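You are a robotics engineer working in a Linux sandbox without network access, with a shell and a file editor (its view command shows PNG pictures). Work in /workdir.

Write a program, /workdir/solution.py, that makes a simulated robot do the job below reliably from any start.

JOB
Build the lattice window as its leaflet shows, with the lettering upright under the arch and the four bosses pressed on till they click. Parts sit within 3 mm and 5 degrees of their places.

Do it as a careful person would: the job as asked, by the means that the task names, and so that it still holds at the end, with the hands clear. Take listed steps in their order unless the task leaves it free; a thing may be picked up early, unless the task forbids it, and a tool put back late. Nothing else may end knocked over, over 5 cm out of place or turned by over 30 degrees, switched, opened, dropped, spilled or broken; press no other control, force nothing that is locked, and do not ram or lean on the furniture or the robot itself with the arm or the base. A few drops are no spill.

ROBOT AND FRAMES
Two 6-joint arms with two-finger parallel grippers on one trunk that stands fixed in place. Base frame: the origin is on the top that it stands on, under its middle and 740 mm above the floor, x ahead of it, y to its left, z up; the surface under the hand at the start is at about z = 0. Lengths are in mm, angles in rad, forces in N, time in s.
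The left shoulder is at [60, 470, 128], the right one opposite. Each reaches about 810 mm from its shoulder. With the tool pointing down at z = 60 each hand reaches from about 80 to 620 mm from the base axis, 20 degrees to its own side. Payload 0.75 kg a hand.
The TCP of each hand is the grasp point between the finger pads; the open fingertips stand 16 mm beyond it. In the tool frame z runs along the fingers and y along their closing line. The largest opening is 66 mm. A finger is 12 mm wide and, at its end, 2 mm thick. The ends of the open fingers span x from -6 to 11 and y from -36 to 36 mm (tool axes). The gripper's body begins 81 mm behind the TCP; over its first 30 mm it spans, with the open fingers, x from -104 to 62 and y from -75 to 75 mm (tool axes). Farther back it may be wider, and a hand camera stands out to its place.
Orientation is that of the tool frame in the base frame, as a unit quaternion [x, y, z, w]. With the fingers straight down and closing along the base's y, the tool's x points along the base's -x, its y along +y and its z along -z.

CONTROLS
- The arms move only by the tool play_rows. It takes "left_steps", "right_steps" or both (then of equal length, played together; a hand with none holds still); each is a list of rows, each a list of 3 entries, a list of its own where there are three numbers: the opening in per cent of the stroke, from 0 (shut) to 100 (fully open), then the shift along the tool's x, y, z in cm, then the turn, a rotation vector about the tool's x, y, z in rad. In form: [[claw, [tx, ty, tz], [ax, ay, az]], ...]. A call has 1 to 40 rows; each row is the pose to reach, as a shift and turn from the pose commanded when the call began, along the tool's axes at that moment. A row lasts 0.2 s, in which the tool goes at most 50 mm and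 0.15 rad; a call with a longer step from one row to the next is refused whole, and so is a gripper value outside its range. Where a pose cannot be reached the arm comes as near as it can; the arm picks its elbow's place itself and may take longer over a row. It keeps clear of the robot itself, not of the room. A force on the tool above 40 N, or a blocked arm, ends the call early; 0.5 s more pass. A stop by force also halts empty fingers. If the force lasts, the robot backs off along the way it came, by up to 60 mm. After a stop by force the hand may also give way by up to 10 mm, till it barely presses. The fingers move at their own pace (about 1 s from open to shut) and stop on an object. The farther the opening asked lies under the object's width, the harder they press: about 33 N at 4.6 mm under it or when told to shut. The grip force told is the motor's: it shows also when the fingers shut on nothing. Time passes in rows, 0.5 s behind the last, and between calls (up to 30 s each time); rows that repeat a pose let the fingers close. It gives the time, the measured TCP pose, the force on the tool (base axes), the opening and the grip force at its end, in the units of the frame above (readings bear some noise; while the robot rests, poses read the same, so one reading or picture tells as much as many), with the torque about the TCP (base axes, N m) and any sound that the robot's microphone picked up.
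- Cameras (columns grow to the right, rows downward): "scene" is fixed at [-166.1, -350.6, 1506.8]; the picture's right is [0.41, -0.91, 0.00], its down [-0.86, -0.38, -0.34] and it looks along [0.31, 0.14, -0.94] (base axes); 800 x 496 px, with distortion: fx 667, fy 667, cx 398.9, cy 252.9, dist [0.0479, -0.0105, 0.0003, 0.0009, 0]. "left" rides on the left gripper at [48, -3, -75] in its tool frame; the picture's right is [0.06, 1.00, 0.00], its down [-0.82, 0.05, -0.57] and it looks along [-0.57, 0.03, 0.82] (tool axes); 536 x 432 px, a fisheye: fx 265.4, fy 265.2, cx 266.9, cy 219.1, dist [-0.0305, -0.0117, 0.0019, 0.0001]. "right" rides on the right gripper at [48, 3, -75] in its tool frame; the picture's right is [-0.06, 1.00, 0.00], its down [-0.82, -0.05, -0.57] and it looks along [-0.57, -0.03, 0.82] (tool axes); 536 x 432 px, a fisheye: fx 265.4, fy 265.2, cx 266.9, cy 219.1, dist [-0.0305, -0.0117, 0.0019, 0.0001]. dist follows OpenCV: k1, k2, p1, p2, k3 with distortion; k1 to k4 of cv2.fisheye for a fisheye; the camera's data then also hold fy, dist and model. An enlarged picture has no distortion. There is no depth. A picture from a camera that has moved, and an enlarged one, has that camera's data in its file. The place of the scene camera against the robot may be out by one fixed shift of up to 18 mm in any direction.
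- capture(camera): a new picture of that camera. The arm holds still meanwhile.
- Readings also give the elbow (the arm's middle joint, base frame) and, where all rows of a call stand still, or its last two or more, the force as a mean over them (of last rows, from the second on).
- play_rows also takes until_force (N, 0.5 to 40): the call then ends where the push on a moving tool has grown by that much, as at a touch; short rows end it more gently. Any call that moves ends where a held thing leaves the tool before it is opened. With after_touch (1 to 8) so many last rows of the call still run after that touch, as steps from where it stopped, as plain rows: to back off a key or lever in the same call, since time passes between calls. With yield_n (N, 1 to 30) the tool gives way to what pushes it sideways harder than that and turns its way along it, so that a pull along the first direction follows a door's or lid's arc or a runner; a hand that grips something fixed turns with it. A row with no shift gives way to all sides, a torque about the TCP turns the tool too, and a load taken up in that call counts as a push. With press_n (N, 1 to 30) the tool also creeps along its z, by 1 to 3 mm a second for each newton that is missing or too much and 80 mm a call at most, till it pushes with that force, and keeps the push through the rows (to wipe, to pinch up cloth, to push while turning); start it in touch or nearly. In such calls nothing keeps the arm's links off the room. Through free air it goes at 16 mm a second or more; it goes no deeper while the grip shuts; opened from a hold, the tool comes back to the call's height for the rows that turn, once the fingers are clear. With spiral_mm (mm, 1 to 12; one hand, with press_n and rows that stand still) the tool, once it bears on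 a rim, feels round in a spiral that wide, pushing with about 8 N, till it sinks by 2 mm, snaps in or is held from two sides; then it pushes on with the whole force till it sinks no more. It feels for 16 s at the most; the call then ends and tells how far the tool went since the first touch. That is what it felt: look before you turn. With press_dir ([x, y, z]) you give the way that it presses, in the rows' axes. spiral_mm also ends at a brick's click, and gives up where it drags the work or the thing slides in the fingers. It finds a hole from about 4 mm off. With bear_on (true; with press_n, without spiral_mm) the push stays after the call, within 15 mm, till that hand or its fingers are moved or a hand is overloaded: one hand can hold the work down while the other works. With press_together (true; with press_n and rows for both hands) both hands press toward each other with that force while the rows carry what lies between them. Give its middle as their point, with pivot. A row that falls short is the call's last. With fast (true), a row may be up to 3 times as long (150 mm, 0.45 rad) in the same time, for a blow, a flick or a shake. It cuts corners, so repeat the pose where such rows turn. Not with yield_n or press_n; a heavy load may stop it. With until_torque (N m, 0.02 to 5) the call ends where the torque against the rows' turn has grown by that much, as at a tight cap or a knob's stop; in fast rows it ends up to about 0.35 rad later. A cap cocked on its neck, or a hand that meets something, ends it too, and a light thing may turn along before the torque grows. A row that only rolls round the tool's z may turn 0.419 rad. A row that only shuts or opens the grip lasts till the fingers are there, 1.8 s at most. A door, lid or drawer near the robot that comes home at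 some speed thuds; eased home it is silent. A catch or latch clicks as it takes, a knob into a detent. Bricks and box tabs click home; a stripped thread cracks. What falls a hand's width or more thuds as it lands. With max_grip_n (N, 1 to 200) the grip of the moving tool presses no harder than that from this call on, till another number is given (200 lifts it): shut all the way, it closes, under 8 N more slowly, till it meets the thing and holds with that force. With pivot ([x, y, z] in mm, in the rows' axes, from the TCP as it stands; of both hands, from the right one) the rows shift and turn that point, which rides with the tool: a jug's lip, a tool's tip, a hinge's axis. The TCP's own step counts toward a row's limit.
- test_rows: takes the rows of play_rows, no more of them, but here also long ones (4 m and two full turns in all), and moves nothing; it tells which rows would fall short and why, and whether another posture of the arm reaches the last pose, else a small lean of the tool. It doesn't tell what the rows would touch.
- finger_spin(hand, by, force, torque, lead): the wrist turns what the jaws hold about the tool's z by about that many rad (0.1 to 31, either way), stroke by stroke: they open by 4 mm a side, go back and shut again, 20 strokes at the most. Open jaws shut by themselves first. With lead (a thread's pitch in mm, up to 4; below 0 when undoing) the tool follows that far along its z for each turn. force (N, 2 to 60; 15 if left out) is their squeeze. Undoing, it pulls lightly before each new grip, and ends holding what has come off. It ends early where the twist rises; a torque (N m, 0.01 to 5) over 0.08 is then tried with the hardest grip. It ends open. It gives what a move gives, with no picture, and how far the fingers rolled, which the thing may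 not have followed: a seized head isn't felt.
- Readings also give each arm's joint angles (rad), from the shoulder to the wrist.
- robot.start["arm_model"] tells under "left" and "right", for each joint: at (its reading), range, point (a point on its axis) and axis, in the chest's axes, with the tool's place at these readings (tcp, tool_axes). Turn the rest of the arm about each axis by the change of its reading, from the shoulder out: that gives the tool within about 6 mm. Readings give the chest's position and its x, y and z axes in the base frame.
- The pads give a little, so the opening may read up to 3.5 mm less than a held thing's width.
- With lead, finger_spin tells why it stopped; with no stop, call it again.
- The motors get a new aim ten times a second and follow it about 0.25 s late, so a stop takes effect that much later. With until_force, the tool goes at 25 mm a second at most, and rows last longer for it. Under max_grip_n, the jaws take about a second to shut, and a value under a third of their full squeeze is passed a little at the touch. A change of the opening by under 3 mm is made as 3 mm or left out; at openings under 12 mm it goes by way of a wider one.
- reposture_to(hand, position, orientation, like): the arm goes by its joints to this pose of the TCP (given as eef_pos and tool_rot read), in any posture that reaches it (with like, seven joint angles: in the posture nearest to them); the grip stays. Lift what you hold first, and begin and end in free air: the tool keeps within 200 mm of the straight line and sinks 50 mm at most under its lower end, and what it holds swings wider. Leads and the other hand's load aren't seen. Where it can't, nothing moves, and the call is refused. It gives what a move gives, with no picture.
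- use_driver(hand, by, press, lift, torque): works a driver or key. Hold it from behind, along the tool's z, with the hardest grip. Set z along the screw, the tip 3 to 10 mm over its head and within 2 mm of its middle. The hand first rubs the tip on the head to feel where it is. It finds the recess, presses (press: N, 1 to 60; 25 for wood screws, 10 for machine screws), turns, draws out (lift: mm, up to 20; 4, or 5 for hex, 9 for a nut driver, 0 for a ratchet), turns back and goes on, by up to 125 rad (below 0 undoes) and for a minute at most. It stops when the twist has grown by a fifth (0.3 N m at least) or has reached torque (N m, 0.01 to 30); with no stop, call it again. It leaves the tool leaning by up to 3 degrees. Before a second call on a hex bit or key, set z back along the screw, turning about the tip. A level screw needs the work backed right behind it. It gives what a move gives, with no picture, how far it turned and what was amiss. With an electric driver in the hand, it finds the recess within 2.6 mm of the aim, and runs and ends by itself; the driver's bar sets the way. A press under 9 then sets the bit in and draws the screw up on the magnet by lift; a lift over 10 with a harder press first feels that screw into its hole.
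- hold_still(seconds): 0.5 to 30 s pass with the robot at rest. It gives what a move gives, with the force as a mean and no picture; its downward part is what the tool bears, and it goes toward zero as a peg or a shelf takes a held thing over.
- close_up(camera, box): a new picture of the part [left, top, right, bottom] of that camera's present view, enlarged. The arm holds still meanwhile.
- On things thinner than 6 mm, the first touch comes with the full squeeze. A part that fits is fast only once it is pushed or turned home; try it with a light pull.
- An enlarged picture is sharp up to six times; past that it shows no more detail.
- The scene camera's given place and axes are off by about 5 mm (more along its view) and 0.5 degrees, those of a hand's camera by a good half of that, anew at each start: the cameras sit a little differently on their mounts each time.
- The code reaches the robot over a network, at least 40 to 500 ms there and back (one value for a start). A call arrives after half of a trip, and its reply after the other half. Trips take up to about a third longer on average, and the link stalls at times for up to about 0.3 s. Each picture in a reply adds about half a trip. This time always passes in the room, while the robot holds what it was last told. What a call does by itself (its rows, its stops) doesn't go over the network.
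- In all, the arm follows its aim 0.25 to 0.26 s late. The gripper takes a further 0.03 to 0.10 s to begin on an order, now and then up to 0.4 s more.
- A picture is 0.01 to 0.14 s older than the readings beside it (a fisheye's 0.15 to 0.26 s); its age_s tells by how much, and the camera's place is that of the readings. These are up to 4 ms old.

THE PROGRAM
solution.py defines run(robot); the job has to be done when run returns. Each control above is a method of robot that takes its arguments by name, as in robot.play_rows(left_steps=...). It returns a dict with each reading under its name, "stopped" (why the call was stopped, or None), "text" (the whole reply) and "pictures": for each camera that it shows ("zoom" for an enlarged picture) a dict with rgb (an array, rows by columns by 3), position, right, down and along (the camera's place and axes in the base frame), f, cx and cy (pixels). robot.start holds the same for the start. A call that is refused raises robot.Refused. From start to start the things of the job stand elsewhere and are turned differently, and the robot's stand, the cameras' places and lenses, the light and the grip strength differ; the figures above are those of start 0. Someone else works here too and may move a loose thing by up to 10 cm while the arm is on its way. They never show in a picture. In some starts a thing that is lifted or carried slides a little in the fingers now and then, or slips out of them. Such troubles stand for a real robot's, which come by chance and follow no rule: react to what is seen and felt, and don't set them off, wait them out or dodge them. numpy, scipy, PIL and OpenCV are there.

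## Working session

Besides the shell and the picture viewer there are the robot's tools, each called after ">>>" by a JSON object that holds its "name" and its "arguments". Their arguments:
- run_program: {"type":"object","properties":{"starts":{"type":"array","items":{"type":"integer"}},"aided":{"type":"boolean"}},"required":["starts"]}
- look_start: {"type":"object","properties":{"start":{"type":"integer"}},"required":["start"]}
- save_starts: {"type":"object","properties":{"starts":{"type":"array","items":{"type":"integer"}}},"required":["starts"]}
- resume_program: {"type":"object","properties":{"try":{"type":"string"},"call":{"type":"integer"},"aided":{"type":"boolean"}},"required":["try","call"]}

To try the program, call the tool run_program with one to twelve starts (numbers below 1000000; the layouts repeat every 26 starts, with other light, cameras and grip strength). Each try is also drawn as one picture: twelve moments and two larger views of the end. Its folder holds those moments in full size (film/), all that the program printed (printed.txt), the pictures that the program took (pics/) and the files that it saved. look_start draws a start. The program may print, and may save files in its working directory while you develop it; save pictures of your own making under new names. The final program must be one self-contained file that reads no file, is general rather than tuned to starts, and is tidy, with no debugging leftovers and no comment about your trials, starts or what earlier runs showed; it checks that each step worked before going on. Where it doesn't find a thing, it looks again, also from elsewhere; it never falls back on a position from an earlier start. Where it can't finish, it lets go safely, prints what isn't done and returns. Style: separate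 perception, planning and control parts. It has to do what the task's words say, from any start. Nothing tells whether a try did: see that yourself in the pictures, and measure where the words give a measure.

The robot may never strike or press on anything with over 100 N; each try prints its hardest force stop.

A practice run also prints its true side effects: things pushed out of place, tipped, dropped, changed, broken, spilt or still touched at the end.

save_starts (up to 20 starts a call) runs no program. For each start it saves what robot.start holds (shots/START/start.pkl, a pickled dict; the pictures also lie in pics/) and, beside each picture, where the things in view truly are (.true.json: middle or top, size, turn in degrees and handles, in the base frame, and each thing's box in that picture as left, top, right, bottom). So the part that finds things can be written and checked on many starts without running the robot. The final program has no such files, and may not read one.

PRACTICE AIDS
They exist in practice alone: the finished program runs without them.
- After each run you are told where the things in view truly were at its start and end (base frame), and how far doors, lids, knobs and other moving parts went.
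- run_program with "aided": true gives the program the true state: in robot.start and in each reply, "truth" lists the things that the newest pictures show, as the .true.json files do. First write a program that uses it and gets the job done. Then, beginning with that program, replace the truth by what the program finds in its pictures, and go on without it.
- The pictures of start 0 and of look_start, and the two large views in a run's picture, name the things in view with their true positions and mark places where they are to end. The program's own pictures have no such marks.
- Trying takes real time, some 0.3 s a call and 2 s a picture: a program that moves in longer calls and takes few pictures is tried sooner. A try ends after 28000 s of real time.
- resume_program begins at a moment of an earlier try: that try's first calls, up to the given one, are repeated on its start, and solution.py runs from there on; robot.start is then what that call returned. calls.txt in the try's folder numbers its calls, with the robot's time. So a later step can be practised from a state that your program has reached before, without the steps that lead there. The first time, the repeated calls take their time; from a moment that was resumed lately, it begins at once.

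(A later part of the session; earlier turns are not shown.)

>>> {"name": "run_program", "arguments": {"starts": [100,89,94,107,109,110,41,38]}}

```text
start 100: the program ran to its end; ended at 1406 s after 750 calls; force stops 0; side effects: none; picture: runs/054_start100/film.png
truly, at the start (base frame, mm): long lattice bar middle [201.0, 383.0, 8.0], turned -93.0 degrees; long lattice bar middle [270.0, 337.0, 8.0], turned -98.0 degrees; long lattice bar middle [351.0, 432.0, 8.0], turned 87.0 degrees; flowered lattice bar middle [272.0, -43.0, 8.0], turned 3.0 degrees; flowered lattice bar middle [342.0, -219.0, 8.0], turned -178.0 degrees; flowered lattice bar middle [354.0, -156.0, 8.0], turned 178.0 degrees; flowered lattice bar middle [533.0, -190.0, 8.0], turned -110.0 degrees; window jamb middle [277.0, -283.0, 8.0], turned 1.0 degrees; window jamb middle [270.0, -346.0, 8.0], turned 6.0 degrees; window sill middle [79.0, 177.0, 8.0], turned -53.0 degrees; arched lintel middle [431.0, 445.0, 8.0], turned -91.0 degrees; corner boss middle [353.0, -102.0, 8.0], turned -83.0 degrees; corner boss middle [467.0, -120.0, 8.0], turned 29.0 degrees; corner boss middle [220.0, -89.0, 8.0], turned -123.0 degrees; corner boss middle [281.0, -468.0, 8.0], turned 27.0 degrees; window frame middle [320.0, 100.0, 24.0], turned -90.0 degrees
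truly, at the end (base frame, mm): long lattice bar middle [358.0, 99.0, 14.0], turned -90.0 degrees; long lattice bar middle [281.0, 100.0, 14.0], turned -90.0 degrees; long lattice bar middle [320.0, 99.0, 14.0], turned 90.0 degrees; flowered lattice bar middle [319.0, 157.0, 14.0], turned 0.0 degrees; flowered lattice bar middle [319.0, 43.0, 14.0], turned 180.0 degrees; flowered lattice bar middle [320.0, 80.0, 14.0], turned 0.0 degrees; flowered lattice bar middle [320.0, 118.0, 14.0], turned 0.0 degrees; window jamb middle [320.0, 202.0, 30.0], turned 180.0 degrees; window jamb middle [319.0, -3.0, 30.0], turned 0.0 degrees; window sill middle [235.0, 100.0, 30.0], turned -90.0 degrees; arched lintel middle [416.0, 99.0, 30.0], turned -90.0 degrees; corner boss middle [404.0, 202.0, 47.0], turned -46.0 degrees; corner boss middle [403.0, -4.0, 47.0], turned 7.0 degrees; corner boss middle [236.0, 203.0, 47.0], turned -100.0 degrees; corner boss middle [235.0, -3.0, 47.0], turned 110.0 degrees; window frame middle [320.0, 99.0, 24.0], turned -90.0 degrees
Trying again, since the long bar is not where it was.
The window is built.

start 89: the program ran to its end; ended at 1748 s after 948 calls; force stops 0; side effects: none; picture: runs/054_start89/film.png
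truly, at the start (base frame, mm): long lattice bar middle [256.0, 373.0, 8.0], turned -95.0 degrees; long lattice bar middle [87.0, 222.0, 8.0], turned 94.0 degrees; long lattice bar middle [337.0, 457.0, 8.0], turned 90.0 degrees; flowered lattice bar middle [489.0, 96.0, 8.0], turned 96.0 degrees; flowered lattice bar middle [211.0, -146.0, 8.0], turned -179.0 degrees; flowered lattice bar middle [398.0, -177.0, 8.0], turned -136.0 degrees; flowered lattice bar middle [391.0, -457.0, 8.0], turned -144.0 degrees; window jamb middle [322.0, -280.0, 8.0], turned 1.0 degrees; window jamb middle [199.0, -340.0, 8.0], turned -8.0 degrees; window sill middle [414.0, 398.0, 8.0], turned -102.0 degrees; arched lintel middle [521.0, 405.0, 8.0], turned -88.0 degrees; corner boss middle [426.0, -80.0, 8.0], turned -125.0 degrees; corner boss middle [147.0, -27.0, 8.0], turned -144.0 degrees; corner boss middle [92.0, -25.0, 8.0], turned 83.0 degrees; corner boss middle [297.0, -67.0, 8.0], turned -112.0 degrees; window frame middle [320.0, 100.0, 24.0], turned -90.0 degrees
truly, at the end (base frame, mm): long lattice bar middle [358.0, 99.0, 14.0], turned -90.0 degrees; long lattice bar middle [320.0, 99.0, 14.0], turned 90.0 degrees; long lattice bar middle [282.0, 99.0, 14.0], turned -90.0 degrees; flowered lattice bar middle [320.0, 156.0, 14.0], turned -180.0 degrees; flowered lattice bar middle [320.0, 80.0, 14.0], turned 0.0 degrees; flowered lattice bar middle [319.0, 119.0, 14.0], turned 0.0 degrees; flowered lattice bar middle [320.0, 42.0, 14.0], turned 180.0 degrees; window jamb middle [321.0, -4.0, 30.0], turned 0.0 degrees; window jamb middle [320.0, 202.0, 30.0], turned -180.0 degrees; window sill middle [236.0, 98.0, 30.0], turned -90.0 degrees; arched lintel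 middle [416.0, 99.0, 30.0], turned -90.0 degrees; corner boss middle [236.0, -4.0, 47.0], turned -131.0 degrees; corner boss middle [235.0, 202.0, 47.0], turned -117.0 degrees; corner boss middle [404.0, -4.0, 47.0], turned 24.0 degrees; corner boss middle [403.0, 202.0, 47.0], turned -117.0 degrees; window frame middle [320.0, 99.0, 24.0], turned -90.0 degrees
Trying again, since the long bar is not where it was.
The window is built.

start 94: the program ran to its end; ended at 981 s after 611 calls; force stops 0; side effects: none; picture: runs/054_start94/film.png
truly, at the start (base frame, mm): long lattice bar middle [116.0, 239.0, 8.0], turned 33.0 degrees; long lattice bar middle [245.0, 262.0, 8.0], turned -81.0 degrees; long lattice bar middle [309.0, 242.0, 8.0], turned -95.0 degrees; flowered lattice bar middle [305.0, -190.0, 8.0], turned 0.0 degrees; flowered lattice bar middle [477.0, -60.0, 8.0], turned 89.0 degrees; flowered lattice bar middle [309.0, -159.0, 8.0], turned 3.0 degrees; flowered lattice bar middle [260.0, -316.0, 8.0], turned 4.0 degrees; window jamb middle [316.0, -371.0, 8.0], turned -3.0 degrees; window jamb middle [385.0, -464.0, 8.0], turned -178.0 degrees; window sill middle [381.0, 312.0, 8.0], turned -97.0 degrees; arched lintel middle [492.0, 364.0, 8.0], turned -83.0 degrees; corner boss middle [367.0, -230.0, 8.0], turned -23.0 degrees; corner boss middle [258.0, -276.0, 8.0], turned 97.0 degrees; corner boss middle [98.0, -38.0, 8.0], turned 17.0 degrees; corner boss middle [511.0, -287.0, 8.0], turned 4.0 degrees; window frame middle [320.0, 0.0, 24.0], turned -90.0 degrees
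truly, at the end (base frame, mm): long lattice bar middle [283.0, 0.0, 14.0], turned 90.0 degrees; long lattice bar middle [358.0, -1.0, 14.0], turned -90.0 degrees; long lattice bar middle [320.0, -1.0, 14.0], turned -90.0 degrees; flowered lattice bar middle [320.0, -58.0, 14.0], turned 0.0 degrees; flowered lattice bar middle [321.0, 56.0, 14.0], turned 0.0 degrees; flowered lattice bar middle [320.0, 18.0, 14.0], turned 0.0 degrees; flowered lattice bar middle [320.0, -20.0, 14.0], turned 0.0 degrees; window jamb middle [321.0, 103.0, 30.0], turned -180.0 degrees; window jamb middle [320.0, -103.0, 30.0], turned -180.0 degrees; window sill middle [237.0, 0.0, 30.0], turned -90.0 degrees; arched lintel middle [417.0, 0.0, 30.0], turned -90.0 degrees; corner boss middle [404.0, -104.0, 47.0], turned -29.0 degrees; corner boss middle [236.0, -103.0, 47.0], turned 112.0 degrees; corner boss middle [405.0, 102.0, 47.0], turned 25.0 degrees; corner boss middle [237.0, 103.0, 47.0], turned 43.0 degrees
The window is built.

start 107: the program ran to its end; ended at 1333 s after 682 calls; force stops 0; side effects: none; picture: runs/054_start107/film.png
truly, at the start (base frame, mm): long lattice bar middle [290.0, 256.0, 8.0], turned 93.0 degrees; long lattice bar middle [244.0, 227.0, 8.0], turned -90.0 degrees; long lattice bar middle [107.0, 71.0, 8.0], turned -82.0 degrees; flowered lattice bar middle [115.0, -167.0, 8.0], turned -118.0 degrees; flowered lattice bar middle [195.0, -285.0, 8.0], turned 5.0 degrees; flowered lattice bar middle [229.0, -400.0, 8.0], turned 6.0 degrees; flowered lattice bar middle [571.0, -474.0, 8.0], turned 89.0 degrees; window jamb middle [334.0, -480.0, 8.0], turned -11.0 degrees; window jamb middle [291.0, -588.0,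 8.0], turned -161.0 degrees; window sill middle [346.0, 342.0, 8.0], turned 83.0 degrees; arched lintel middle [507.0, 270.0, 8.0], turned -129.0 degrees; corner boss middle [430.0, -342.0, 8.0], turned -110.0 degrees; corner boss middle [472.0, -159.0, 8.0], turned 54.0 degrees; corner boss middle [490.0, -495.0, 8.0], turned 86.0 degrees; corner boss middle [486.0, -541.0, 8.0], turned -173.0 degrees; window frame middle [320.0, -100.0, 24.0], turned -90.0 degrees
truly, at the end (base frame, mm): long lattice bar middle [282.0, -99.0, 14.0], turned 90.0 degrees; long lattice bar middle [320.0, -100.0, 14.0], turned -90.0 degrees; long lattice bar middle [358.0, -100.0, 14.0], turned -90.0 degrees; flowered lattice bar middle [320.0, -81.0, 14.0], turned 180.0 degrees; flowered lattice bar middle [320.0, -157.0, 14.0], turned 0.0 degrees; flowered lattice bar middle [320.0, -43.0, 14.0], turned 0.0 degrees; flowered lattice bar middle [321.0, -119.0, 14.0], turned 0.0 degrees; window jamb middle [320.0, -202.0, 30.0], turned 0.0 degrees; window jamb middle [321.0, 3.0, 30.0], turned 180.0 degrees; window sill middle [236.0, -99.0, 30.0], turned -90.0 degrees; arched lintel middle [417.0, -99.0, 30.0], turned -90.0 degrees; corner boss middle [405.0, 3.0, 47.0], turned -82.0 degrees; corner boss middle [236.0, -202.0, 47.0], turned 0.0 degrees; corner boss middle [237.0, 4.0, 47.0], turned 156.0 degrees; corner boss middle [404.0, -203.0, 47.0], turned -117.0 degrees; window frame middle [320.0, -100.0, 24.0], turned -90.0 degrees
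Trying again, since the flowered bar is not where it was.
The window is built.

start 109: the program ran to its end; ended at 1407 s after 763 calls; force stops 0; side effects: none; picture: runs/054_start109/film.png
truly, at the start (base frame, mm): long lattice bar middle [138.0, 104.0, 8.0], turned 76.0 degrees; long lattice bar middle [231.0, 525.0, 8.0], turned 117.0 degrees; long lattice bar middle [311.0, 366.0, 8.0], turned 86.0 degrees; flowered lattice bar middle [300.0, -88.0, 8.0], turned -7.0 degrees; flowered lattice bar middle [302.0, -182.0, 8.0], turned 166.0 degrees; flowered lattice bar middle [74.0, -64.0, 8.0], turned -87.0 degrees; flowered lattice bar middle [415.0, -126.0, 8.0], turned 95.0 degrees; window jamb middle [291.0, -257.0, 8.0], turned 3.0 degrees; window jamb middle [219.0, -365.0, 8.0], turned -17.0 degrees; window sill middle [378.0, 410.0, 8.0], turned -90.0 degrees; arched lintel middle [439.0, 444.0, 8.0], turned -88.0 degrees; corner boss middle [475.0, 80.0, 8.0], turned -148.0 degrees; corner boss middle [374.0, -406.0, 8.0], turned -64.0 degrees; corner boss middle [458.0, -55.0, 8.0], turned 97.0 degrees; corner boss middle [602.0, -222.0, 8.0], turned -56.0 degrees; window frame middle [320.0, 100.0, 24.0], turned -90.0 degrees
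truly, at the end (base frame, mm): long lattice bar middle [319.0, 99.0, 14.0], turned 90.0 degrees; long lattice bar middle [357.0, 99.0, 14.0], turned 90.0 degrees; long lattice bar middle [281.0, 99.0, 14.0], turned 90.0 degrees; flowered lattice bar middle [319.0, 118.0, 14.0], turned 0.0 degrees; flowered lattice bar middle [319.0, 43.0, 14.0], turned 0.0 degrees; flowered lattice bar middle [319.0, 156.0, 14.0], turned 0.0 degrees; flowered lattice bar middle [318.0, 81.0, 14.0], turned -180.0 degrees; window jamb middle [319.0, -4.0, 30.0], turned 0.0 degrees; window jamb middle [320.0, 202.0, 30.0], turned 180.0 degrees; window sill middle [235.0, 99.0, 30.0], turned -90.0 degrees; arched lintel middle [416.0, 98.0, 30.0], turned -90.0 degrees; corner boss middle [403.0, 202.0, 47.0], turned 27.0 degrees; corner boss middle [235.0, -4.0, 47.0], turned -2.0 degrees; corner boss middle [403.0, -4.0, 47.0], turned 67.0 degrees; corner boss middle [235.0, 202.0, 47.0], turned -174.0 degrees; window frame middle [319.0, 99.0, 24.0], turned -90.0 degrees
Trying again, since the jamb is not where it was.
The window is built.

start 110: the program ran to its end; ended at 1257 s after 707 calls; force stops 0; side effects: none; picture: runs/054_start110/film.png
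truly, at the start (base frame, mm): long lattice bar middle [238.0, 395.0, 8.0], turned -91.0 degrees; long lattice bar middle [289.0, 371.0, 8.0], turned 77.0 degrees; long lattice bar middle [124.0, 269.0, 8.0], turned 46.0 degrees; flowered lattice bar middle [316.0, -50.0, 8.0], turned -3.0 degrees; flowered lattice bar middle [226.0, -105.0, 8.0], turned 14.0 degrees; flowered lattice bar middle [292.0, -279.0, 8.0], turned -175.0 degrees; flowered lattice bar middle [302.0, -448.0, 8.0], turned -28.0 degrees; window jamb middle [482.0, -398.0, 8.0], turned -94.0 degrees; window jamb middle [299.0, -342.0, 8.0], turned 8.0 degrees; window sill middle [390.0, 441.0, 8.0], turned -84.0 degrees; arched lintel middle [539.0, 449.0, 8.0], turned -114.0 degrees; corner boss middle [454.0, 45.0, 8.0], turned -154.0 degrees; corner boss middle [477.0, -190.0, 8.0], turned 104.0 degrees; corner boss middle [539.0, -197.0, 8.0], turned -74.0 degrees; corner boss middle [424.0, -94.0, 8.0], turned -135.0 degrees; window frame middle [320.0, 100.0, 24.0], turned -90.0 degrees
truly, at the end (base frame, mm): long lattice bar middle [283.0, 100.0, 14.0], turned -90.0 degrees; long lattice bar middle [321.0, 100.0, 14.0], turned 90.0 degrees; long lattice bar middle [359.0, 100.0, 14.0], turned 90.0 degrees; flowered lattice bar middle [321.0, 119.0, 14.0], turned -180.0 degrees; flowered lattice bar middle [322.0, 81.0, 14.0], turned -180.0 degrees; flowered lattice bar middle [321.0, 44.0, 14.0], turned 0.0 degrees; flowered lattice bar middle [322.0, 157.0, 14.0], turned -180.0 degrees; window jamb middle [321.0, 203.0, 30.0], turned 0.0 degrees; window jamb middle [321.0, -3.0, 30.0], turned 0.0 degrees; window sill middle [238.0, 100.0, 30.0], turned -90.0 degrees; arched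 lintel middle [417.0, 101.0, 30.0], turned -90.0 degrees; corner boss middle [405.0, 203.0, 47.0], turned 7.0 degrees; corner boss middle [237.0, -3.0, 47.0], turned 84.0 degrees; corner boss middle [237.0, 203.0, 47.0], turned 163.0 degrees; corner boss middle [405.0, -3.0, 47.0], turned -139.0 degrees; window frame middle [321.0, 100.0, 24.0], turned -90.0 degrees
Trying again, since the flowered bar is not where it was.
The window is built.

start 41: the program ran to its end; ended at 1715 s after 835 calls; force stops 0; side effects: none; picture: runs/054_start41/film.png
truly, at the start (base frame, mm): long lattice bar middle [219.0, 385.0, 8.0], turned -77.0 degrees; long lattice bar middle [276.0, 409.0, 8.0], turned -89.0 degrees; long lattice bar middle [101.0, 269.0, 8.0], turned 84.0 degrees; flowered lattice bar middle [152.0, 42.0, 8.0], turned 79.0 degrees; flowered lattice bar middle [302.0, -107.0, 8.0], turned 144.0 degrees; flowered lattice bar middle [479.0, -326.0, 8.0], turned -16.0 degrees; flowered lattice bar middle [367.0, -215.0, 8.0], turned 2.0 degrees; window jamb middle [103.0, -251.0, 8.0], turned -131.0 degrees; window jamb middle [371.0, -451.0, 8.0], turned -141.0 degrees; window sill middle [371.0, 379.0, 8.0], turned -90.0 degrees; arched lintel middle [508.0, 400.0, 8.0], turned -84.0 degrees; corner boss middle [448.0, 167.0, 8.0], turned 168.0 degrees; corner boss middle [453.0, 80.0, 8.0], turned 124.0 degrees; corner boss middle [602.0, -221.0, 8.0], turned -172.0 degrees; corner boss middle [427.0, -110.0, 8.0], turned -160.0 degrees; window frame middle [320.0, 100.0, 24.0], turned -90.0 degrees
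truly, at the end (base frame, mm): long lattice bar middle [319.0, 99.0, 14.0], turned -90.0 degrees; long lattice bar middle [281.0, 99.0, 14.0], turned -90.0 degrees; long lattice bar middle [357.0, 99.0, 14.0], turned 90.0 degrees; flowered lattice bar middle [319.0, 118.0, 14.0], turned -180.0 degrees; flowered lattice bar middle [319.0, 156.0, 14.0], turned 180.0 degrees; flowered lattice bar middle [320.0, 42.0, 14.0], turned 0.0 degrees; flowered lattice bar middle [319.0, 80.0, 14.0], turned 180.0 degrees; window jamb middle [318.0, 201.0, 30.0], turned 0.0 degrees; window jamb middle [319.0, -4.0, 30.0], turned 180.0 degrees; window sill middle [235.0, 99.0, 30.0], turned -90.0 degrees; arched lintel middle [415.0, 98.0, 30.0], turned -90.0 degrees; corner boss middle [235.0, 202.0, 47.0], turned -62.0 degrees; corner boss middle [403.0, 202.0, 47.0], turned -153.0 degrees; corner boss middle [403.0, -4.0, 47.0], turned -156.0 degrees; corner boss middle [235.0, -4.0, 47.0], turned -134.0 degrees; window frame middle [319.0, 99.0, 24.0], turned -90.0 degrees
Trying again, since the jamb slipped out of the fingers.
The window is built.

start 38: the program ran to its end; ended at 1158 s after 693 calls; force stops 0; side effects: none; picture: runs/054_start38/film.png
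truly, at the start (base frame, mm): long lattice bar middle [226.0, 206.0, 8.0], turned 96.0 degrees; long lattice bar middle [283.0, 171.0, 8.0], turned -90.0 degrees; long lattice bar middle [106.0, 64.0, 8.0], turned -103.0 degrees; flowered lattice bar middle [237.0, -273.0, 8.0], turned -162.0 degrees; flowered lattice bar middle [177.0, -49.0, 8.0], turned 92.0 degrees; flowered lattice bar middle [216.0, -380.0, 8.0], turned 171.0 degrees; flowered lattice bar middle [282.0, -430.0, 8.0], turned -4.0 degrees; window jamb middle [300.0, -476.0, 8.0], turned -3.0 degrees; window jamb middle [244.0, -617.0, 8.0], turned -25.0 degrees; window sill middle [355.0, 258.0, 8.0], turned 104.0 degrees; arched lintel middle [443.0, 233.0, 8.0], turned -89.0 degrees; corner boss middle [440.0, -331.0, 8.0], turned -99.0 degrees; corner boss middle [457.0, -138.0, 8.0], turned 63.0 degrees; corner boss middle [469.0, -78.0, 8.0], turned -1.0 degrees; corner boss middle [499.0, -436.0, 8.0], turned 78.0 degrees; window frame middle [320.0, -100.0, 24.0], turned -90.0 degrees
truly, at the end (base frame, mm): long lattice bar middle [319.0, -99.0, 14.0], turned 90.0 degrees; long lattice bar middle [281.0, -99.0, 14.0], turned -90.0 degrees; long lattice bar middle [357.0, -99.0, 14.0], turned -90.0 degrees; flowered lattice bar middle [318.0, -156.0, 14.0], turned 180.0 degrees; flowered lattice bar middle [319.0, -42.0, 14.0], turned 0.0 degrees; flowered lattice bar middle [319.0, -79.0, 14.0], turned 180.0 degrees; flowered lattice bar middle [319.0, -118.0, 14.0], turned 0.0 degrees; window jamb middle [319.0, -202.0, 30.0], turned 0.0 degrees; window jamb middle [319.0, 4.0, 30.0], turned 0.0 degrees; window sill middle [236.0, -99.0, 30.0], turned -90.0 degrees; arched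 lintel middle [415.0, -99.0, 30.0], turned -90.0 degrees; corner boss middle [235.0, 4.0, 47.0], turned -92.0 degrees; corner boss middle [235.0, -202.0, 47.0], turned 0.0 degrees; corner boss middle [403.0, -202.0, 47.0], turned -114.0 degrees; corner boss middle [403.0, 4.0, 47.0], turned 114.0 degrees; window frame middle [319.0, -99.0, 24.0], turned -90.0 degrees
Trying again, since the long bar is not where it was.
The window is built.
```

```bash
cd /workdir && ls runs | tail -12 && python3 dev/ps.py 054 2>&1 | tail -60; cat dev/ps.py; wc -l src/*.py
```

```text
050_start41
051_start41
052_start41
053_start41
054_start100
054_start107
054_start109
054_start110
054_start38
054_start41
054_start89
054_start94
054_100 3(12) 6(21)
054_107 2(15) 5(20) 8(23)
054_109 2(5) 2(6) 6(24)
054_110 8(26) 1(10) 8(26)
054_38 5(19) 7(27) 6(18)
054_41 5(21) 4(19) 8(21)
054_89 10(28) 8(26) 6(17)
054_94 3(18) 6(23) 2(9)
"""ps.py RUNS: press statistics"""
import glob,sys,re,numpy as np
for f in sorted(sum((glob.glob('/workdir/runs/%s*/notes.txt'%a) for a in sys.argv[1:]),[])):
    out=[];cur=[];snap=False
    for l in open(f):
        w=l.split()
        if len(w)<2: continue
        if w[1]=='press': cur.append([float(x) for x in re.findall(r'-?\d+\.\d*',l)])
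        elif w[1]=='TEXT':
            if 'snap' in l: snap=True
            if 'force' in l: out.append('F')
        elif cur:
            a=np.array(cur);out.append('%d%s(%.0f)'%(len(a),'' if snap else 'x',a[:,5].max()));cur=[];snap=False
        elif w[1]=='MOVE': snap=False
    print(f[14:-10].replace('start',''),*out)
   108 src/a_base.py
   288 src/b_kit.py
   258 src/c_vision.py
   443 src/d_scene.py
   118 src/e_chain.py
   334 src/f_plan.py
   236 src/g_arm.py
   457 src/h_job.py
  2242 total
```

```bash
cd /workdir && cat src/h_job.py
```

```text
class Crew:
    """Both arms, of which one works while the other waits over its own side of the table."""

    def __init__(self, robot):
        self.arms = {side: Arm(robot, side) for side in SIDES}
        self.bench = Bench([arm.chain.shoulder for arm in self.arms.values()])

    def use(self, side):
        self.park(self.arms[SIDES[side == SIDES[0]]])
        return self.arms[side]

    def park(self, arm):
        waiting = hand_pose(arm.chain.shoulder + (260, 0, 80))
        if norm((arm.tool - waiting)[:3, 3]) > 40:
            self.travel(arm, waiting)

    def travel(self, arm, goal):
        """Keeps clear of what is tall. A boss is carried round the lattice, out of which no finger could get it."""
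        points, height, step = np.vstack([BODY_POINTS, finger_points(OPEN)]), 95, 38
        if arm.load:
            points, height, step = np.vstack([points, arm.load.points]), 85, 28
        hazards = [(points, Obstacles(self.bench.tall()))]
        if arm.load and arm.load.part.kind == "boss":
            hazards.append((TIP[None], Obstacles([(Bench.OVER_PANE, self.bench.frame)])))
        route = plan_route(arm.chain, arm.target, goal, height, hazards)
        if route is None:
            raise Mishap(f"the {arm.side} arm finds no way")
        if arm.load:
            arm.move(route.pop(0), step=15)
        arm.move(*route, step=step)

    def look_from(self, arm, tool):
        """A picture with the tool at this pose, or None if the arm doesn't get there."""
        points = apply(tool, np.vstack([BODY_POINTS, finger_points(OPEN)]))
        if arm.chain.joints_for(tool, 0.12) is not None and Obstacles(self.bench.tall()).clearance(points) > 35:
            with suppress(Mishap):
                self.travel(arm, tool)
                return arm.look()
        return None


# ======================================================================================
# The job
# ======================================================================================

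NEAR_VIEW = [110, 0, 426, 316]


class Scout:
    """Takes the cameras to where they can see the frame and the parts."""

    # Views of the frame from which an arm learns its errors: turn and lean of the hand, height of its tips.
    FRAME_VIEWS = ((0, 0, 170), (0.8, 0.1, 130), (1.7, 0, 100), (2.6, 0, 130), (1.2, 0.4, 90), (0, 0.45, 80),
                   (0, -0.15, 100), (-0.9, 0, 150), (-1.7, 0.3, 90), (-2.6, 0, 100))
    # Views of the table: bearing from the shoulder towards the robot's middle, distance, turn of the hand.
    TOURS = (((1.3, 430, 0), (0.75, 450, 0), (0.1, 450, 0), (-0.6, 300, 0), (0.3, 240, 0), (1.25, 240, 0)),
             ((1.4, 240, 1.4), (0.6, 240, 1.4), (-0.3, 240, 1.4), (-1.2, 260, 0), (-0.5, 470, 0), (0.4, 470, 0.8),
              (1.0, 470, -0.8), (1.6, 330, 0)))

    def __init__(self, robot, crew):
        self.robot, self.crew, self.bench = robot, crew, crew.bench

    def tour(self, side, views, height=200):
        """Yields a picture from high above the table for each of the views that the arm can take up."""
        arm = self.crew.use(side)
        arm.opening, inward = OPEN, -np.sign(arm.chain.shoulder[1])
        for bearing, distance, turn in views:
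            for nearer in range(0, 200, 40):
                spot = rot(inward * bearing * UP) @ (max(distance - nearer, 240), 0, height)
                view = hand_pose(arm.chain.shoulder * (1, 1, 0) + spot, inward * (bearing + turn))
                if picture := self.crew.look_from(arm, view):
                    yield picture
                    break

    def find_frame(self):
        frame = find_frame(Picture(self.robot.capture(camera="scene")["pictures"]["scene"]))
        pictures = (picture for side in SIDES for picture in self.tour(side, ((1.0, 380, 0), (0.6, 280, 0))))
        while frame is None:
            picture = next(pictures, None)
            if picture is None:
                raise Mishap("the window frame is nowhere to be seen")
            frame = find_frame(picture, 2.0)
        self.bench.frame = frame

    def sight_frame(self, arm, picture, others=(), slack=0.5):
        """Where a hand's picture shows the frame. The arm learns from that."""
        doubt = arm.chain.doubt(picture.joints, self.bench.frame) + np.diag([slack] * 3 + [slack / 200] * 3) ** 2
        reaches = (40, 20, 10, 5, 4) if np.trace(doubt) > 10 else (10, 5, 4)
        fit = fit_pose([picture], self.bench.assembly, self.bench.frame, np.linalg.cholesky(doubt), others, reaches)
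        note('  frame', fit.score, fit.count, tw(inv(self.bench.frame) @ fit.pose))  #D
        if fit.score < 0.45 or fit.count < 30:
            return self.bench.frame
        arm.chain.learn(picture, fit, self.bench.frame)
        return fit.pose

    def calibrate(self, arm):
        """Looks at the frame from many sides, and gives the pictures."""
        towards = (self.bench.frame[:3, 3] - arm.chain.shoulder) * (1, 1, 0)
        bearing, pictures = np.arctan2(towards[1], towards[0]), []
        for turn, lean, height in self.FRAME_VIEWS:
            for back in range(0, 200, 20):
                view = hand_pose(self.bench.frame[:3, 3] - back * unit(towards) + height * UP, bearing + turn, lean)
                if picture := self.crew.look_from(arm, view):
                    pictures.append(picture)
                    self.sight_frame(arm, picture, slack=2)
                    break
        if len(arm.chain.sightings) < 4:
            raise Mishap(f"the {arm.side} camera does not make out the frame")
        for picture in pictures:
            picture.pose = arm.chain.camera(picture.joints)
        return pictures

    def explore(self):
        for arm in self.crew.arms.values():
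            self.crew.park(arm)
        self.find_frame()
        pictures = []
        for side in SIDES[::-1]:
            pictures += self.calibrate(self.crew.use(side))[::3]
            pictures += self.tour(side, self.TOURS[0])
        self.bench.shoulders = [apply(arm.chain.base, arm.chain.shoulder) for arm in self.crew.arms.values()]
        self.bench.take_stock(pictures, after_mishap=False)
        if self.bench.lacks(SHAPES) or self.bench.leaflet is None:
            pictures += [picture for side in SIDES for picture in self.tour(side, self.TOURS[1])]
            self.bench.take_stock(pictures, after_mishap=False)

    def views_of(self, part, turns, height):
        arm = min(self.crew.arms.values(), key=lambda arm: norm(part.pose[:3, 3] - arm.chain.shoulder))
        x, y, _ = part.pose[:3, 3] - arm.chain.shoulder
        bearing = -np.sign(arm.chain.shoulder[1]) * np.arctan2(y, x)
        return list(self.tour(arm.side, [(bearing, min(np.hypot(x, y), 530), turn) for turn in turns], height))

    def search(self, near=None, everywhere=True):
        """Seeks the parts that are lacking, first from high above and then close to what seems to be one."""
        pictures = self.views_of(near, (-1.3, 0, 1.3), 200) if near else []
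        if everywhere or not pictures:
            pictures += [picture for side in SIDES for picture in self.tour(side, sum(self.TOURS, ()))]
        found = self.bench.take_stock(pictures, after_mishap=True)
        for part in found:
            self.bench.loose.remove(part)
            pictures += self.views_of(part, (1.8, 0.5, -0.8), (100 if part.kind == "boss" else 170) + part.pose[2, 3])
        if found:
            self.bench.take_stock(pictures, after_mishap=True)

    def look_for(self, part, everywhere=False):
        """Forgets where a part was believed to lie, and finds it anew."""
        self.bench.loose.remove(part)
        self.search(part, everywhere)


class Builder:
    """Takes the parts to their seats one by one, checks each step, and tries again where one failed."""

    PATIENCE = 8

    def __init__(self, robot):
        self.robot = robot  #D
        self.crew = Crew(robot)
        self.bench, self.scout = self.crew.bench, Scout(robot, self.crew)
        self.planner = Planner(self.bench, {side: arm.chain for side, arm in self.crew.arms.items()})
        self.stubborn, self.faults = [], []

    def relocate(self, arm, part, slack):
        """Finds a part on the table anew, close to where it is believed to lie."""
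        picture = arm.look()
        fit = fit_along([picture], part.shape, part.pose, part.spread(slack, slack / 190), self.bench.work(),
                        (30, 15, 5, 4) if slack > 2 else (10, 5, 4), part.shifts(2 * slack))
        note('  part', fit.score, fit.count, tw(inv(part.pose) @ fit.pose))  #D
        if fit.score < Part.LEAST_SCORE:
            part.score = fit.score
            raise Mishap(f"the {part.kind} is not where it was")
        if part.kind != "boss" and not part.perched and not part.tipped:
            arm.chain.learn(picture, fit, level(fit.pose), (100, 100, 0.3, 0.02, 0.002, 1))
        part.pose = settle(fit.pose) if part.perched else level(fit.pose)
        if part.kind == "sill" and not part.tipped:
            note('  lettering', lettering_sense(picture, fit.pose))  #D
            part.pose = part.pose @ flat(0, 0, 0, 0 if lettering_sense(picture, fit.pose) > 0 else np.pi)

    def sight_load(self, arm, picture, others=()):
        """Finds the held part anew. Unless it has slid along the pads, it sits as deep as it was gripped."""
        load, fits = arm.load, []
        to_tip = inv(load.pose) @ pose(TIP - 5 * UP)
        for slack, depth, reaches, shifts in ((1, 0.15, (20, 10, 5, 4), (0,)), (3, 3, (45, 20, 10, 5, 4), (0, -8, 8))):
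            pivot = 0.01 if load.part.kind == "boss" else 0.03 * slack
            spread = np.array([twist_of(to_tip @ motion(step) @ inv(to_tip)) for step in
                               np.diag([1.5 * slack, 0.6, depth, 0.01, pivot, 0.008])]).T
            fits.append(fit_along([picture], load.part.shape, arm.tool @ load.pose, spread, others, reaches, shifts))
        fit = first_unless_beaten(fits, 0.05)
        note('  held', fits[0].score, fits[1].score, fit.count, tw(inv(arm.tool @ load.pose) @ fit.pose))  #D
        if fit.score < 0.35:
            raise Mishap(f"the {load.part.kind} does not show between the fingers")
        load.pose = inv(arm.tool) @ fit.pose

    def inspect(self, arm, part, grip):
        """Looks at a part from above its grip. Tells whether it still lies as was planned for."""
        planned, arm.opening = part.footprint(), OPEN
        self.crew.travel(arm, shifted(part.pose @ grip.tool, 70 * UP))
        self.relocate(arm, part, 6)
        return norm(part.footprint() - planned).max() < 13

    def pick(self, arm, part, grip):
        obstacles = Obstacles(self.bench.bodies(but=part))
        arm.opening = max((grip.width + play for play in (14, 11, 8, 6)), key=lambda opening:
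                          min(2.5, obstacles.clearance(apply(part.pose @ grip.tool, finger_points(opening)))))
        tolerance = (arm.opening - grip.width) / 8
        for _ in range(3):
            arm.approach(shifted(part.pose @ grip.tool, 20 * UP), finger_points(grip.width), tolerance)
            self.relocate(arm, part, 1.5)
            if norm((part.pose @ grip.tool - arm.tool)[:2, 3]) < tolerance + 0.5:
                break
        short = arm.lower_to((part.pose @ grip.tool)[2, 3], 6)
        note('  at grip', tw(inv(part.pose @ grip.tool) @ arm.tool))  #D
        if short > 4:
            raise Mishap(f"the fingers do not get down beside the {part.kind}")
        arm.grasp(part, part.pose, grip)
        arm.rise(22, 6)
        self.sight_load(arm, arm.look(NEAR_VIEW))

    def scoop(self, arm, part, grip):
        """Takes up a part that lies askew with fingers wide open. They turn it flat between them as they shut."""
        tool, arm.opening = part.pose @ grip.tool, min(OPEN, grip.width + 20)
        self.crew.travel(arm, shifted(tool, 40 * UP))
        arm.approach(shifted(tool, 30 * UP), TIP[None], 1.5)
        arm.lower_to(tool[2, 3], 5)
        arm.set_opening(0)
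        arm.grasp(part, part.pose, replace(grip, width=max(arm.width, 12)))
        arm.rise(22, 6)

    def lay_down(self, arm, goal):
        load = arm.load
        self.crew.travel(arm, load.tool_for(goal, 30))
        with suppress(Mishap):
            self.sight_load(arm, arm.look(NEAR_VIEW))
        arm.approach(load.tool_for(goal, 20), load.points, 3)
        if arm.lower_to(load.tool_for(goal, 0)[2, 3], 4) > 6:
            raise Mishap(f"something lies under the {load.part.kind}")
        load.part.pose = level(arm.tool @ load.pose)
        arm.release()

    def take_offered(self, arm, part, grip):
        """Takes hold of a tipped part that the other hand holds out, a quarter turn further round."""
        turned, arm.opening = part.turned_back(), grip.width + 20
        self.crew.travel(arm, turned.pose @ grip.tool @ pose(-70 * UP))
        arm.move(turned.pose @ grip.tool @ pose(-30 * UP), step=12)
        fit = fit_along([arm.look()], turned.shape, turned.pose, [3, 3, 3, 0.01, 0.02, 0.02], self.bench.work(),
                        (30, 15, 5, 4), turned.shifts(6))
        note('  offered', fit.score, fit.count, tw(inv(turned.pose) @ fit.pose))  #D
        if fit.score < 0.3:
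            raise Mishap(f"the {arm.side} camera does not make out the {part.kind}")
        for back in (12, 0):
            arm.move(fit.pose @ grip.tool @ pose(-back * UP), step=5)
        arm.look()  #D
        note('  at grip', tw(inv(fit.pose @ grip.tool) @ arm.tool))  #D
        arm.grasp(part, fit.pose, grip)
        part.posture, part.pose = turned.posture, fit.pose

    def pass_on(self, giver, move):
        """Hands a tipped part to the other arm, which lays it down."""
        taker = self.crew.arms[move.then.side]
        self.crew.travel(giver, giver.load.tool_for(move.goal, 0))
        self.sight_load(giver, giver.look(NEAR_VIEW), self.bench.work())
        move.part.pose = giver.tool @ giver.load.pose
        try:
            self.take_offered(taker, move.part, move.then.grip)
        finally:
            (giver if taker.load else taker).back_off()
        self.sight_load(self.crew.use(taker.side), taker.look(NEAR_VIEW), self.bench.work())
        self.free_hand(taker)

    def lower_into(self, arm, seat):
        """Aligns the held part over its seat by eye, and feels whether it goes in. Gives the seat as it was seen."""
        load, kind = arm.load, arm.load.part.kind
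        goal, entry = self.bench.frame @ seat, ENTRY[kind]
        self.crew.travel(arm, load.tool_for(goal, entry + 30))
        self.sight_load(arm, arm.look(), self.bench.work())
        for x, y in ((0, 0), (0, 0), (0.5, 0.3), (-0.5, -0.3), (-0.5, 0.4), (0.5, -0.4)):
            if arm.chain.joints_for(load.tool_for(goal, entry + 15), 0.05) is None:
                raise Mishap(f"the {kind} has turned between the fingers")
            arm.approach(load.tool_for(goal, entry + 4), load.points, 1.5)
            goal = self.scout.sight_frame(arm, arm.look(), [(load.part.shape, arm.tool @ load.pose)]) @ seat
            self.sight_load(arm, arm.look(NEAR_VIEW), self.bench.work())
            arm.approach(load.tool_for(goal @ flat(x, y), entry + 3), load.points, 0.45)
            note('  hover', tw(inv(goal) @ arm.tool @ load.pose))  #D
            arm.lower(arm.height_over(goal) - entry + 5.5, 3)
            note('  peck', tw(inv(goal) @ arm.tool @ load.pose))  #D
            if arm.height_over(goal) < entry - 2.5:
                arm.lower(entry - 2.5, 4)
                note('  down', tw(inv(goal) @ arm.tool @ load.pose))  #D
                if arm.height_over(goal) < (5 if kind == "boss" else 2):
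                    return goal
            arm.look()  #D
            arm.move(load.tool_for(goal, entry + 10), step=5)
        raise Mishap(f"the {kind} does not go in")

    def sight_seated(self, arm, part, seat):
        """Finds a part in its seat or with an end on the rim. Gives its pose in the seat's axes."""
        picture = arm.look()
        frame = self.scout.sight_frame(arm, picture, [(part.shape, self.bench.frame @ seat)])
        rim = 0 if part.kind == "boss" else ENTRY[part.kind] / 2
        guesses = [pose(abs(z) * UP, rot((0, z / part.shape.high[0], 0))) for z in sorted({0, -rim, rim}, key=abs)]
        spread = [1, 1, 0.7 if rim else 3, 0.005, 0.004, 0.01]
        fit = first_unless_beaten([fit_pose([picture], part.shape, frame @ seat @ guess, spread,
                                            self.bench.assembly.bodies(frame), (15, 8, 4, 4)) for guess in guesses])
        note(' SEATED', fit.score, fit.count, tw(inv(frame @ seat) @ fit.pose))  #D
        if fit.score < 0.4:
            raise Mishap(f"the {part.kind} does not show in its seat")
        part.pose = fit.pose
        return inv(frame @ seat) @ fit.pose

    def press(self, arm, boss, seat):
        """Presses a boss down, with another slant each time in case it binds on its pin. Tells whether it clicked."""
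        for slant in (0.1, -0.15, 0.35, 0.1):
            slant = (0.1, -0.15, 0.35)[CALLS[0] % 3]  #D
            boss.pose = self.bench.frame @ seat
            move = self.planner.press(boss, arm.side)
            if arm.clicked() or move.grip is None:
                break
            arm = self.crew.use(move.side)
            arm.opening, arm.heard = OPEN, ""
            self.planner.avoid(arm.side, boss.pose @ move.grip.tool)
            self.crew.travel(arm, shifted(boss.pose @ move.grip.tool, 40 * UP))
            touch = self.scout.sight_frame(arm, arm.look(), [(boss.shape, boss.pose)]) @ seat @ move.grip.tool
            arm.set_opening(move.grip.width)
            arm.approach(shifted(touch, 9 * UP), TIP[None], 0.6)
            with suppress(Mishap):
                arm.press_home(touch, slant)
            arm.look([200, 110, 336, 220])  #D
            arm.let_up(touch)
        return arm.clicked()

    def insert(self, arm, move):
        """Puts the held part in its seat. If it doesn't go home it counts as loose, and is taken off again."""
        part, seat, arm.heard = move.part, inv(self.bench.frame) @ move.goal, ""
        part.pose = self.lower_into(arm, seat)
        arm.release()
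        arm.opening = OPEN
        arm.rise(35, 15)
        miss = self.sight_seated(arm, part, seat)
        if apply(miss, underside_points(part.shape))[:, 2].max() > 9:
            note('UNSEATED')  #D
            return
        if part.kind == "boss" and not self.press(arm, part, seat):
            self.stubborn.append(move.seat)
            if self.stubborn.count(move.seat) < 3:
                return
            self.faults.append("a boss has not clicked")
        self.bench.assembly.members.append((part.shape, seat @ level(miss)))
        self.bench.loose.remove(part)
        self.bench.empty[part.kind].remove(move.seat)

    def perform(self, move):
        arm, part = self.crew.use(move.side), move.part
        planned, fallen = part.pose @ move.grip.tool, part.fallen
        if part.askew and move.seat is None:
            self.scoop(arm, part, move.grip)
        elif self.inspect(arm, part, move.grip):
            self.pick(arm, part, move.grip)
        else:
            self.planner.avoid(move.side, planned)
            return
        if move.seat is not None:
            self.insert(arm, move)
            return
        if move.then:
            self.pass_on(arm, move)
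        else:
            self.lay_down(arm, move.goal)
        if fallen:
            self.scout.look_for(part)

    def free_hand(self, arm):
        """Lays down what the hand still holds, and draws it back."""
        for _ in range(4):
            if arm.load:
                part = arm.load.part
                move = self.planner.aside(part, [arm.side], [Grip(inv(arm.load.pose), arm.width, 0)])
                goal = part.pose if move.goal is None else move.goal
                self.planner.avoid(arm.side, arm.load.tool_for(goal, 0))
                with suppress(Mishap):
                    self.lay_down(self.crew.use(arm.side), goal)
        for _ in range(3):
            with suppress(Mishap):
                if arm.load or arm.tool[2, 3] < 110:
                    arm.release()
                break

    def recover(self, move, failures):
        """After a mishap: frees the hands, and finds out where the part is now.

        If it keeps turning up where a close look doesn't make it out, it is taken to lie askew.
        """
        held = self.crew.arms[move.side].load
        self.planner.avoid(move.side, (move.goal if held else move.part.pose) @ move.grip.tool)
        self.crew.arms[move.side].look()  #D
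        for arm in self.crew.arms.values():
            self.free_hand(arm)
        if move.part in self.bench.loose:
            with suppress(Mishap):
                self.scout.look_for(move.part, everywhere=failures % 3 == 0)
        for part in self.bench.stock(move.part.kind):
            if failures % 2 == 0 and part.is_at(move.part):
                part.score = min(part.score, move.part.score)

    def choose_move(self, kind):
        """The next move towards seating a part of this kind. Where there is none, the parts are sought anew."""
        for _ in range(3):
            if self.bench.lacks([kind]):
                with suppress(Mishap):
                    self.scout.search()
            move = self.planner.next_move(kind)
            if move:
                return move
            self.bench.loose = [part for part in self.bench.loose if part.kind != kind]
        raise Mishap(f"no {kind} lies within reach")

    def fill_next_seat(self, kind):
        count, failures = len(self.bench.empty[kind]), 0
        for _ in range(4 * self.PATIENCE):
            checkpoint(self)  #D
            move = self.choose_move(kind)
            note('MOVE', move.part.kind, move.side, move.cost, 'seat', move.seat, 'from', move.part.pose[:2, 3], 'to', move.goal[:2, 3], 'grip', apply(move.grip.tool, TIP)[0], np.arccos(-move.grip.tool[2, 2]))  #D
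            try:
                self.perform(move)
            except Mishap as mishap:
                note('MISHAP', mishap)  #D
                print(f"Trying again, since {mishap}.")
                failures += 1
                self.recover(move, failures)
            if len(self.bench.empty[kind]) < count:
                return
            if failures == self.PATIENCE:
                break
        raise Mishap(f"too many tries with a {kind} failed")

    def build(self):
        for kind, seats in self.bench.empty.items():
            while seats:
                self.fill_next_seat(kind)

    def stand_back(self):
        for arm in self.crew.arms.values():
            with suppress(Mishap):
                self.free_hand(arm)
                self.crew.park(arm)


def run(robot):
    builder = Builder(robot)
    try:
        builder.scout.explore()
        builder.build()
    except Mishap as mishap:
        left = ", ".join(f"{len(seats)} x {kind}" for kind, seats in builder.bench.empty.items() if seats)
        builder.faults.append(f"{mishap}; not in place: {left}")
    finally:
        builder.stand_back()
    print(f"The window is not finished: {'; '.join(builder.faults)}." if builder.faults else "The window is built.")
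```

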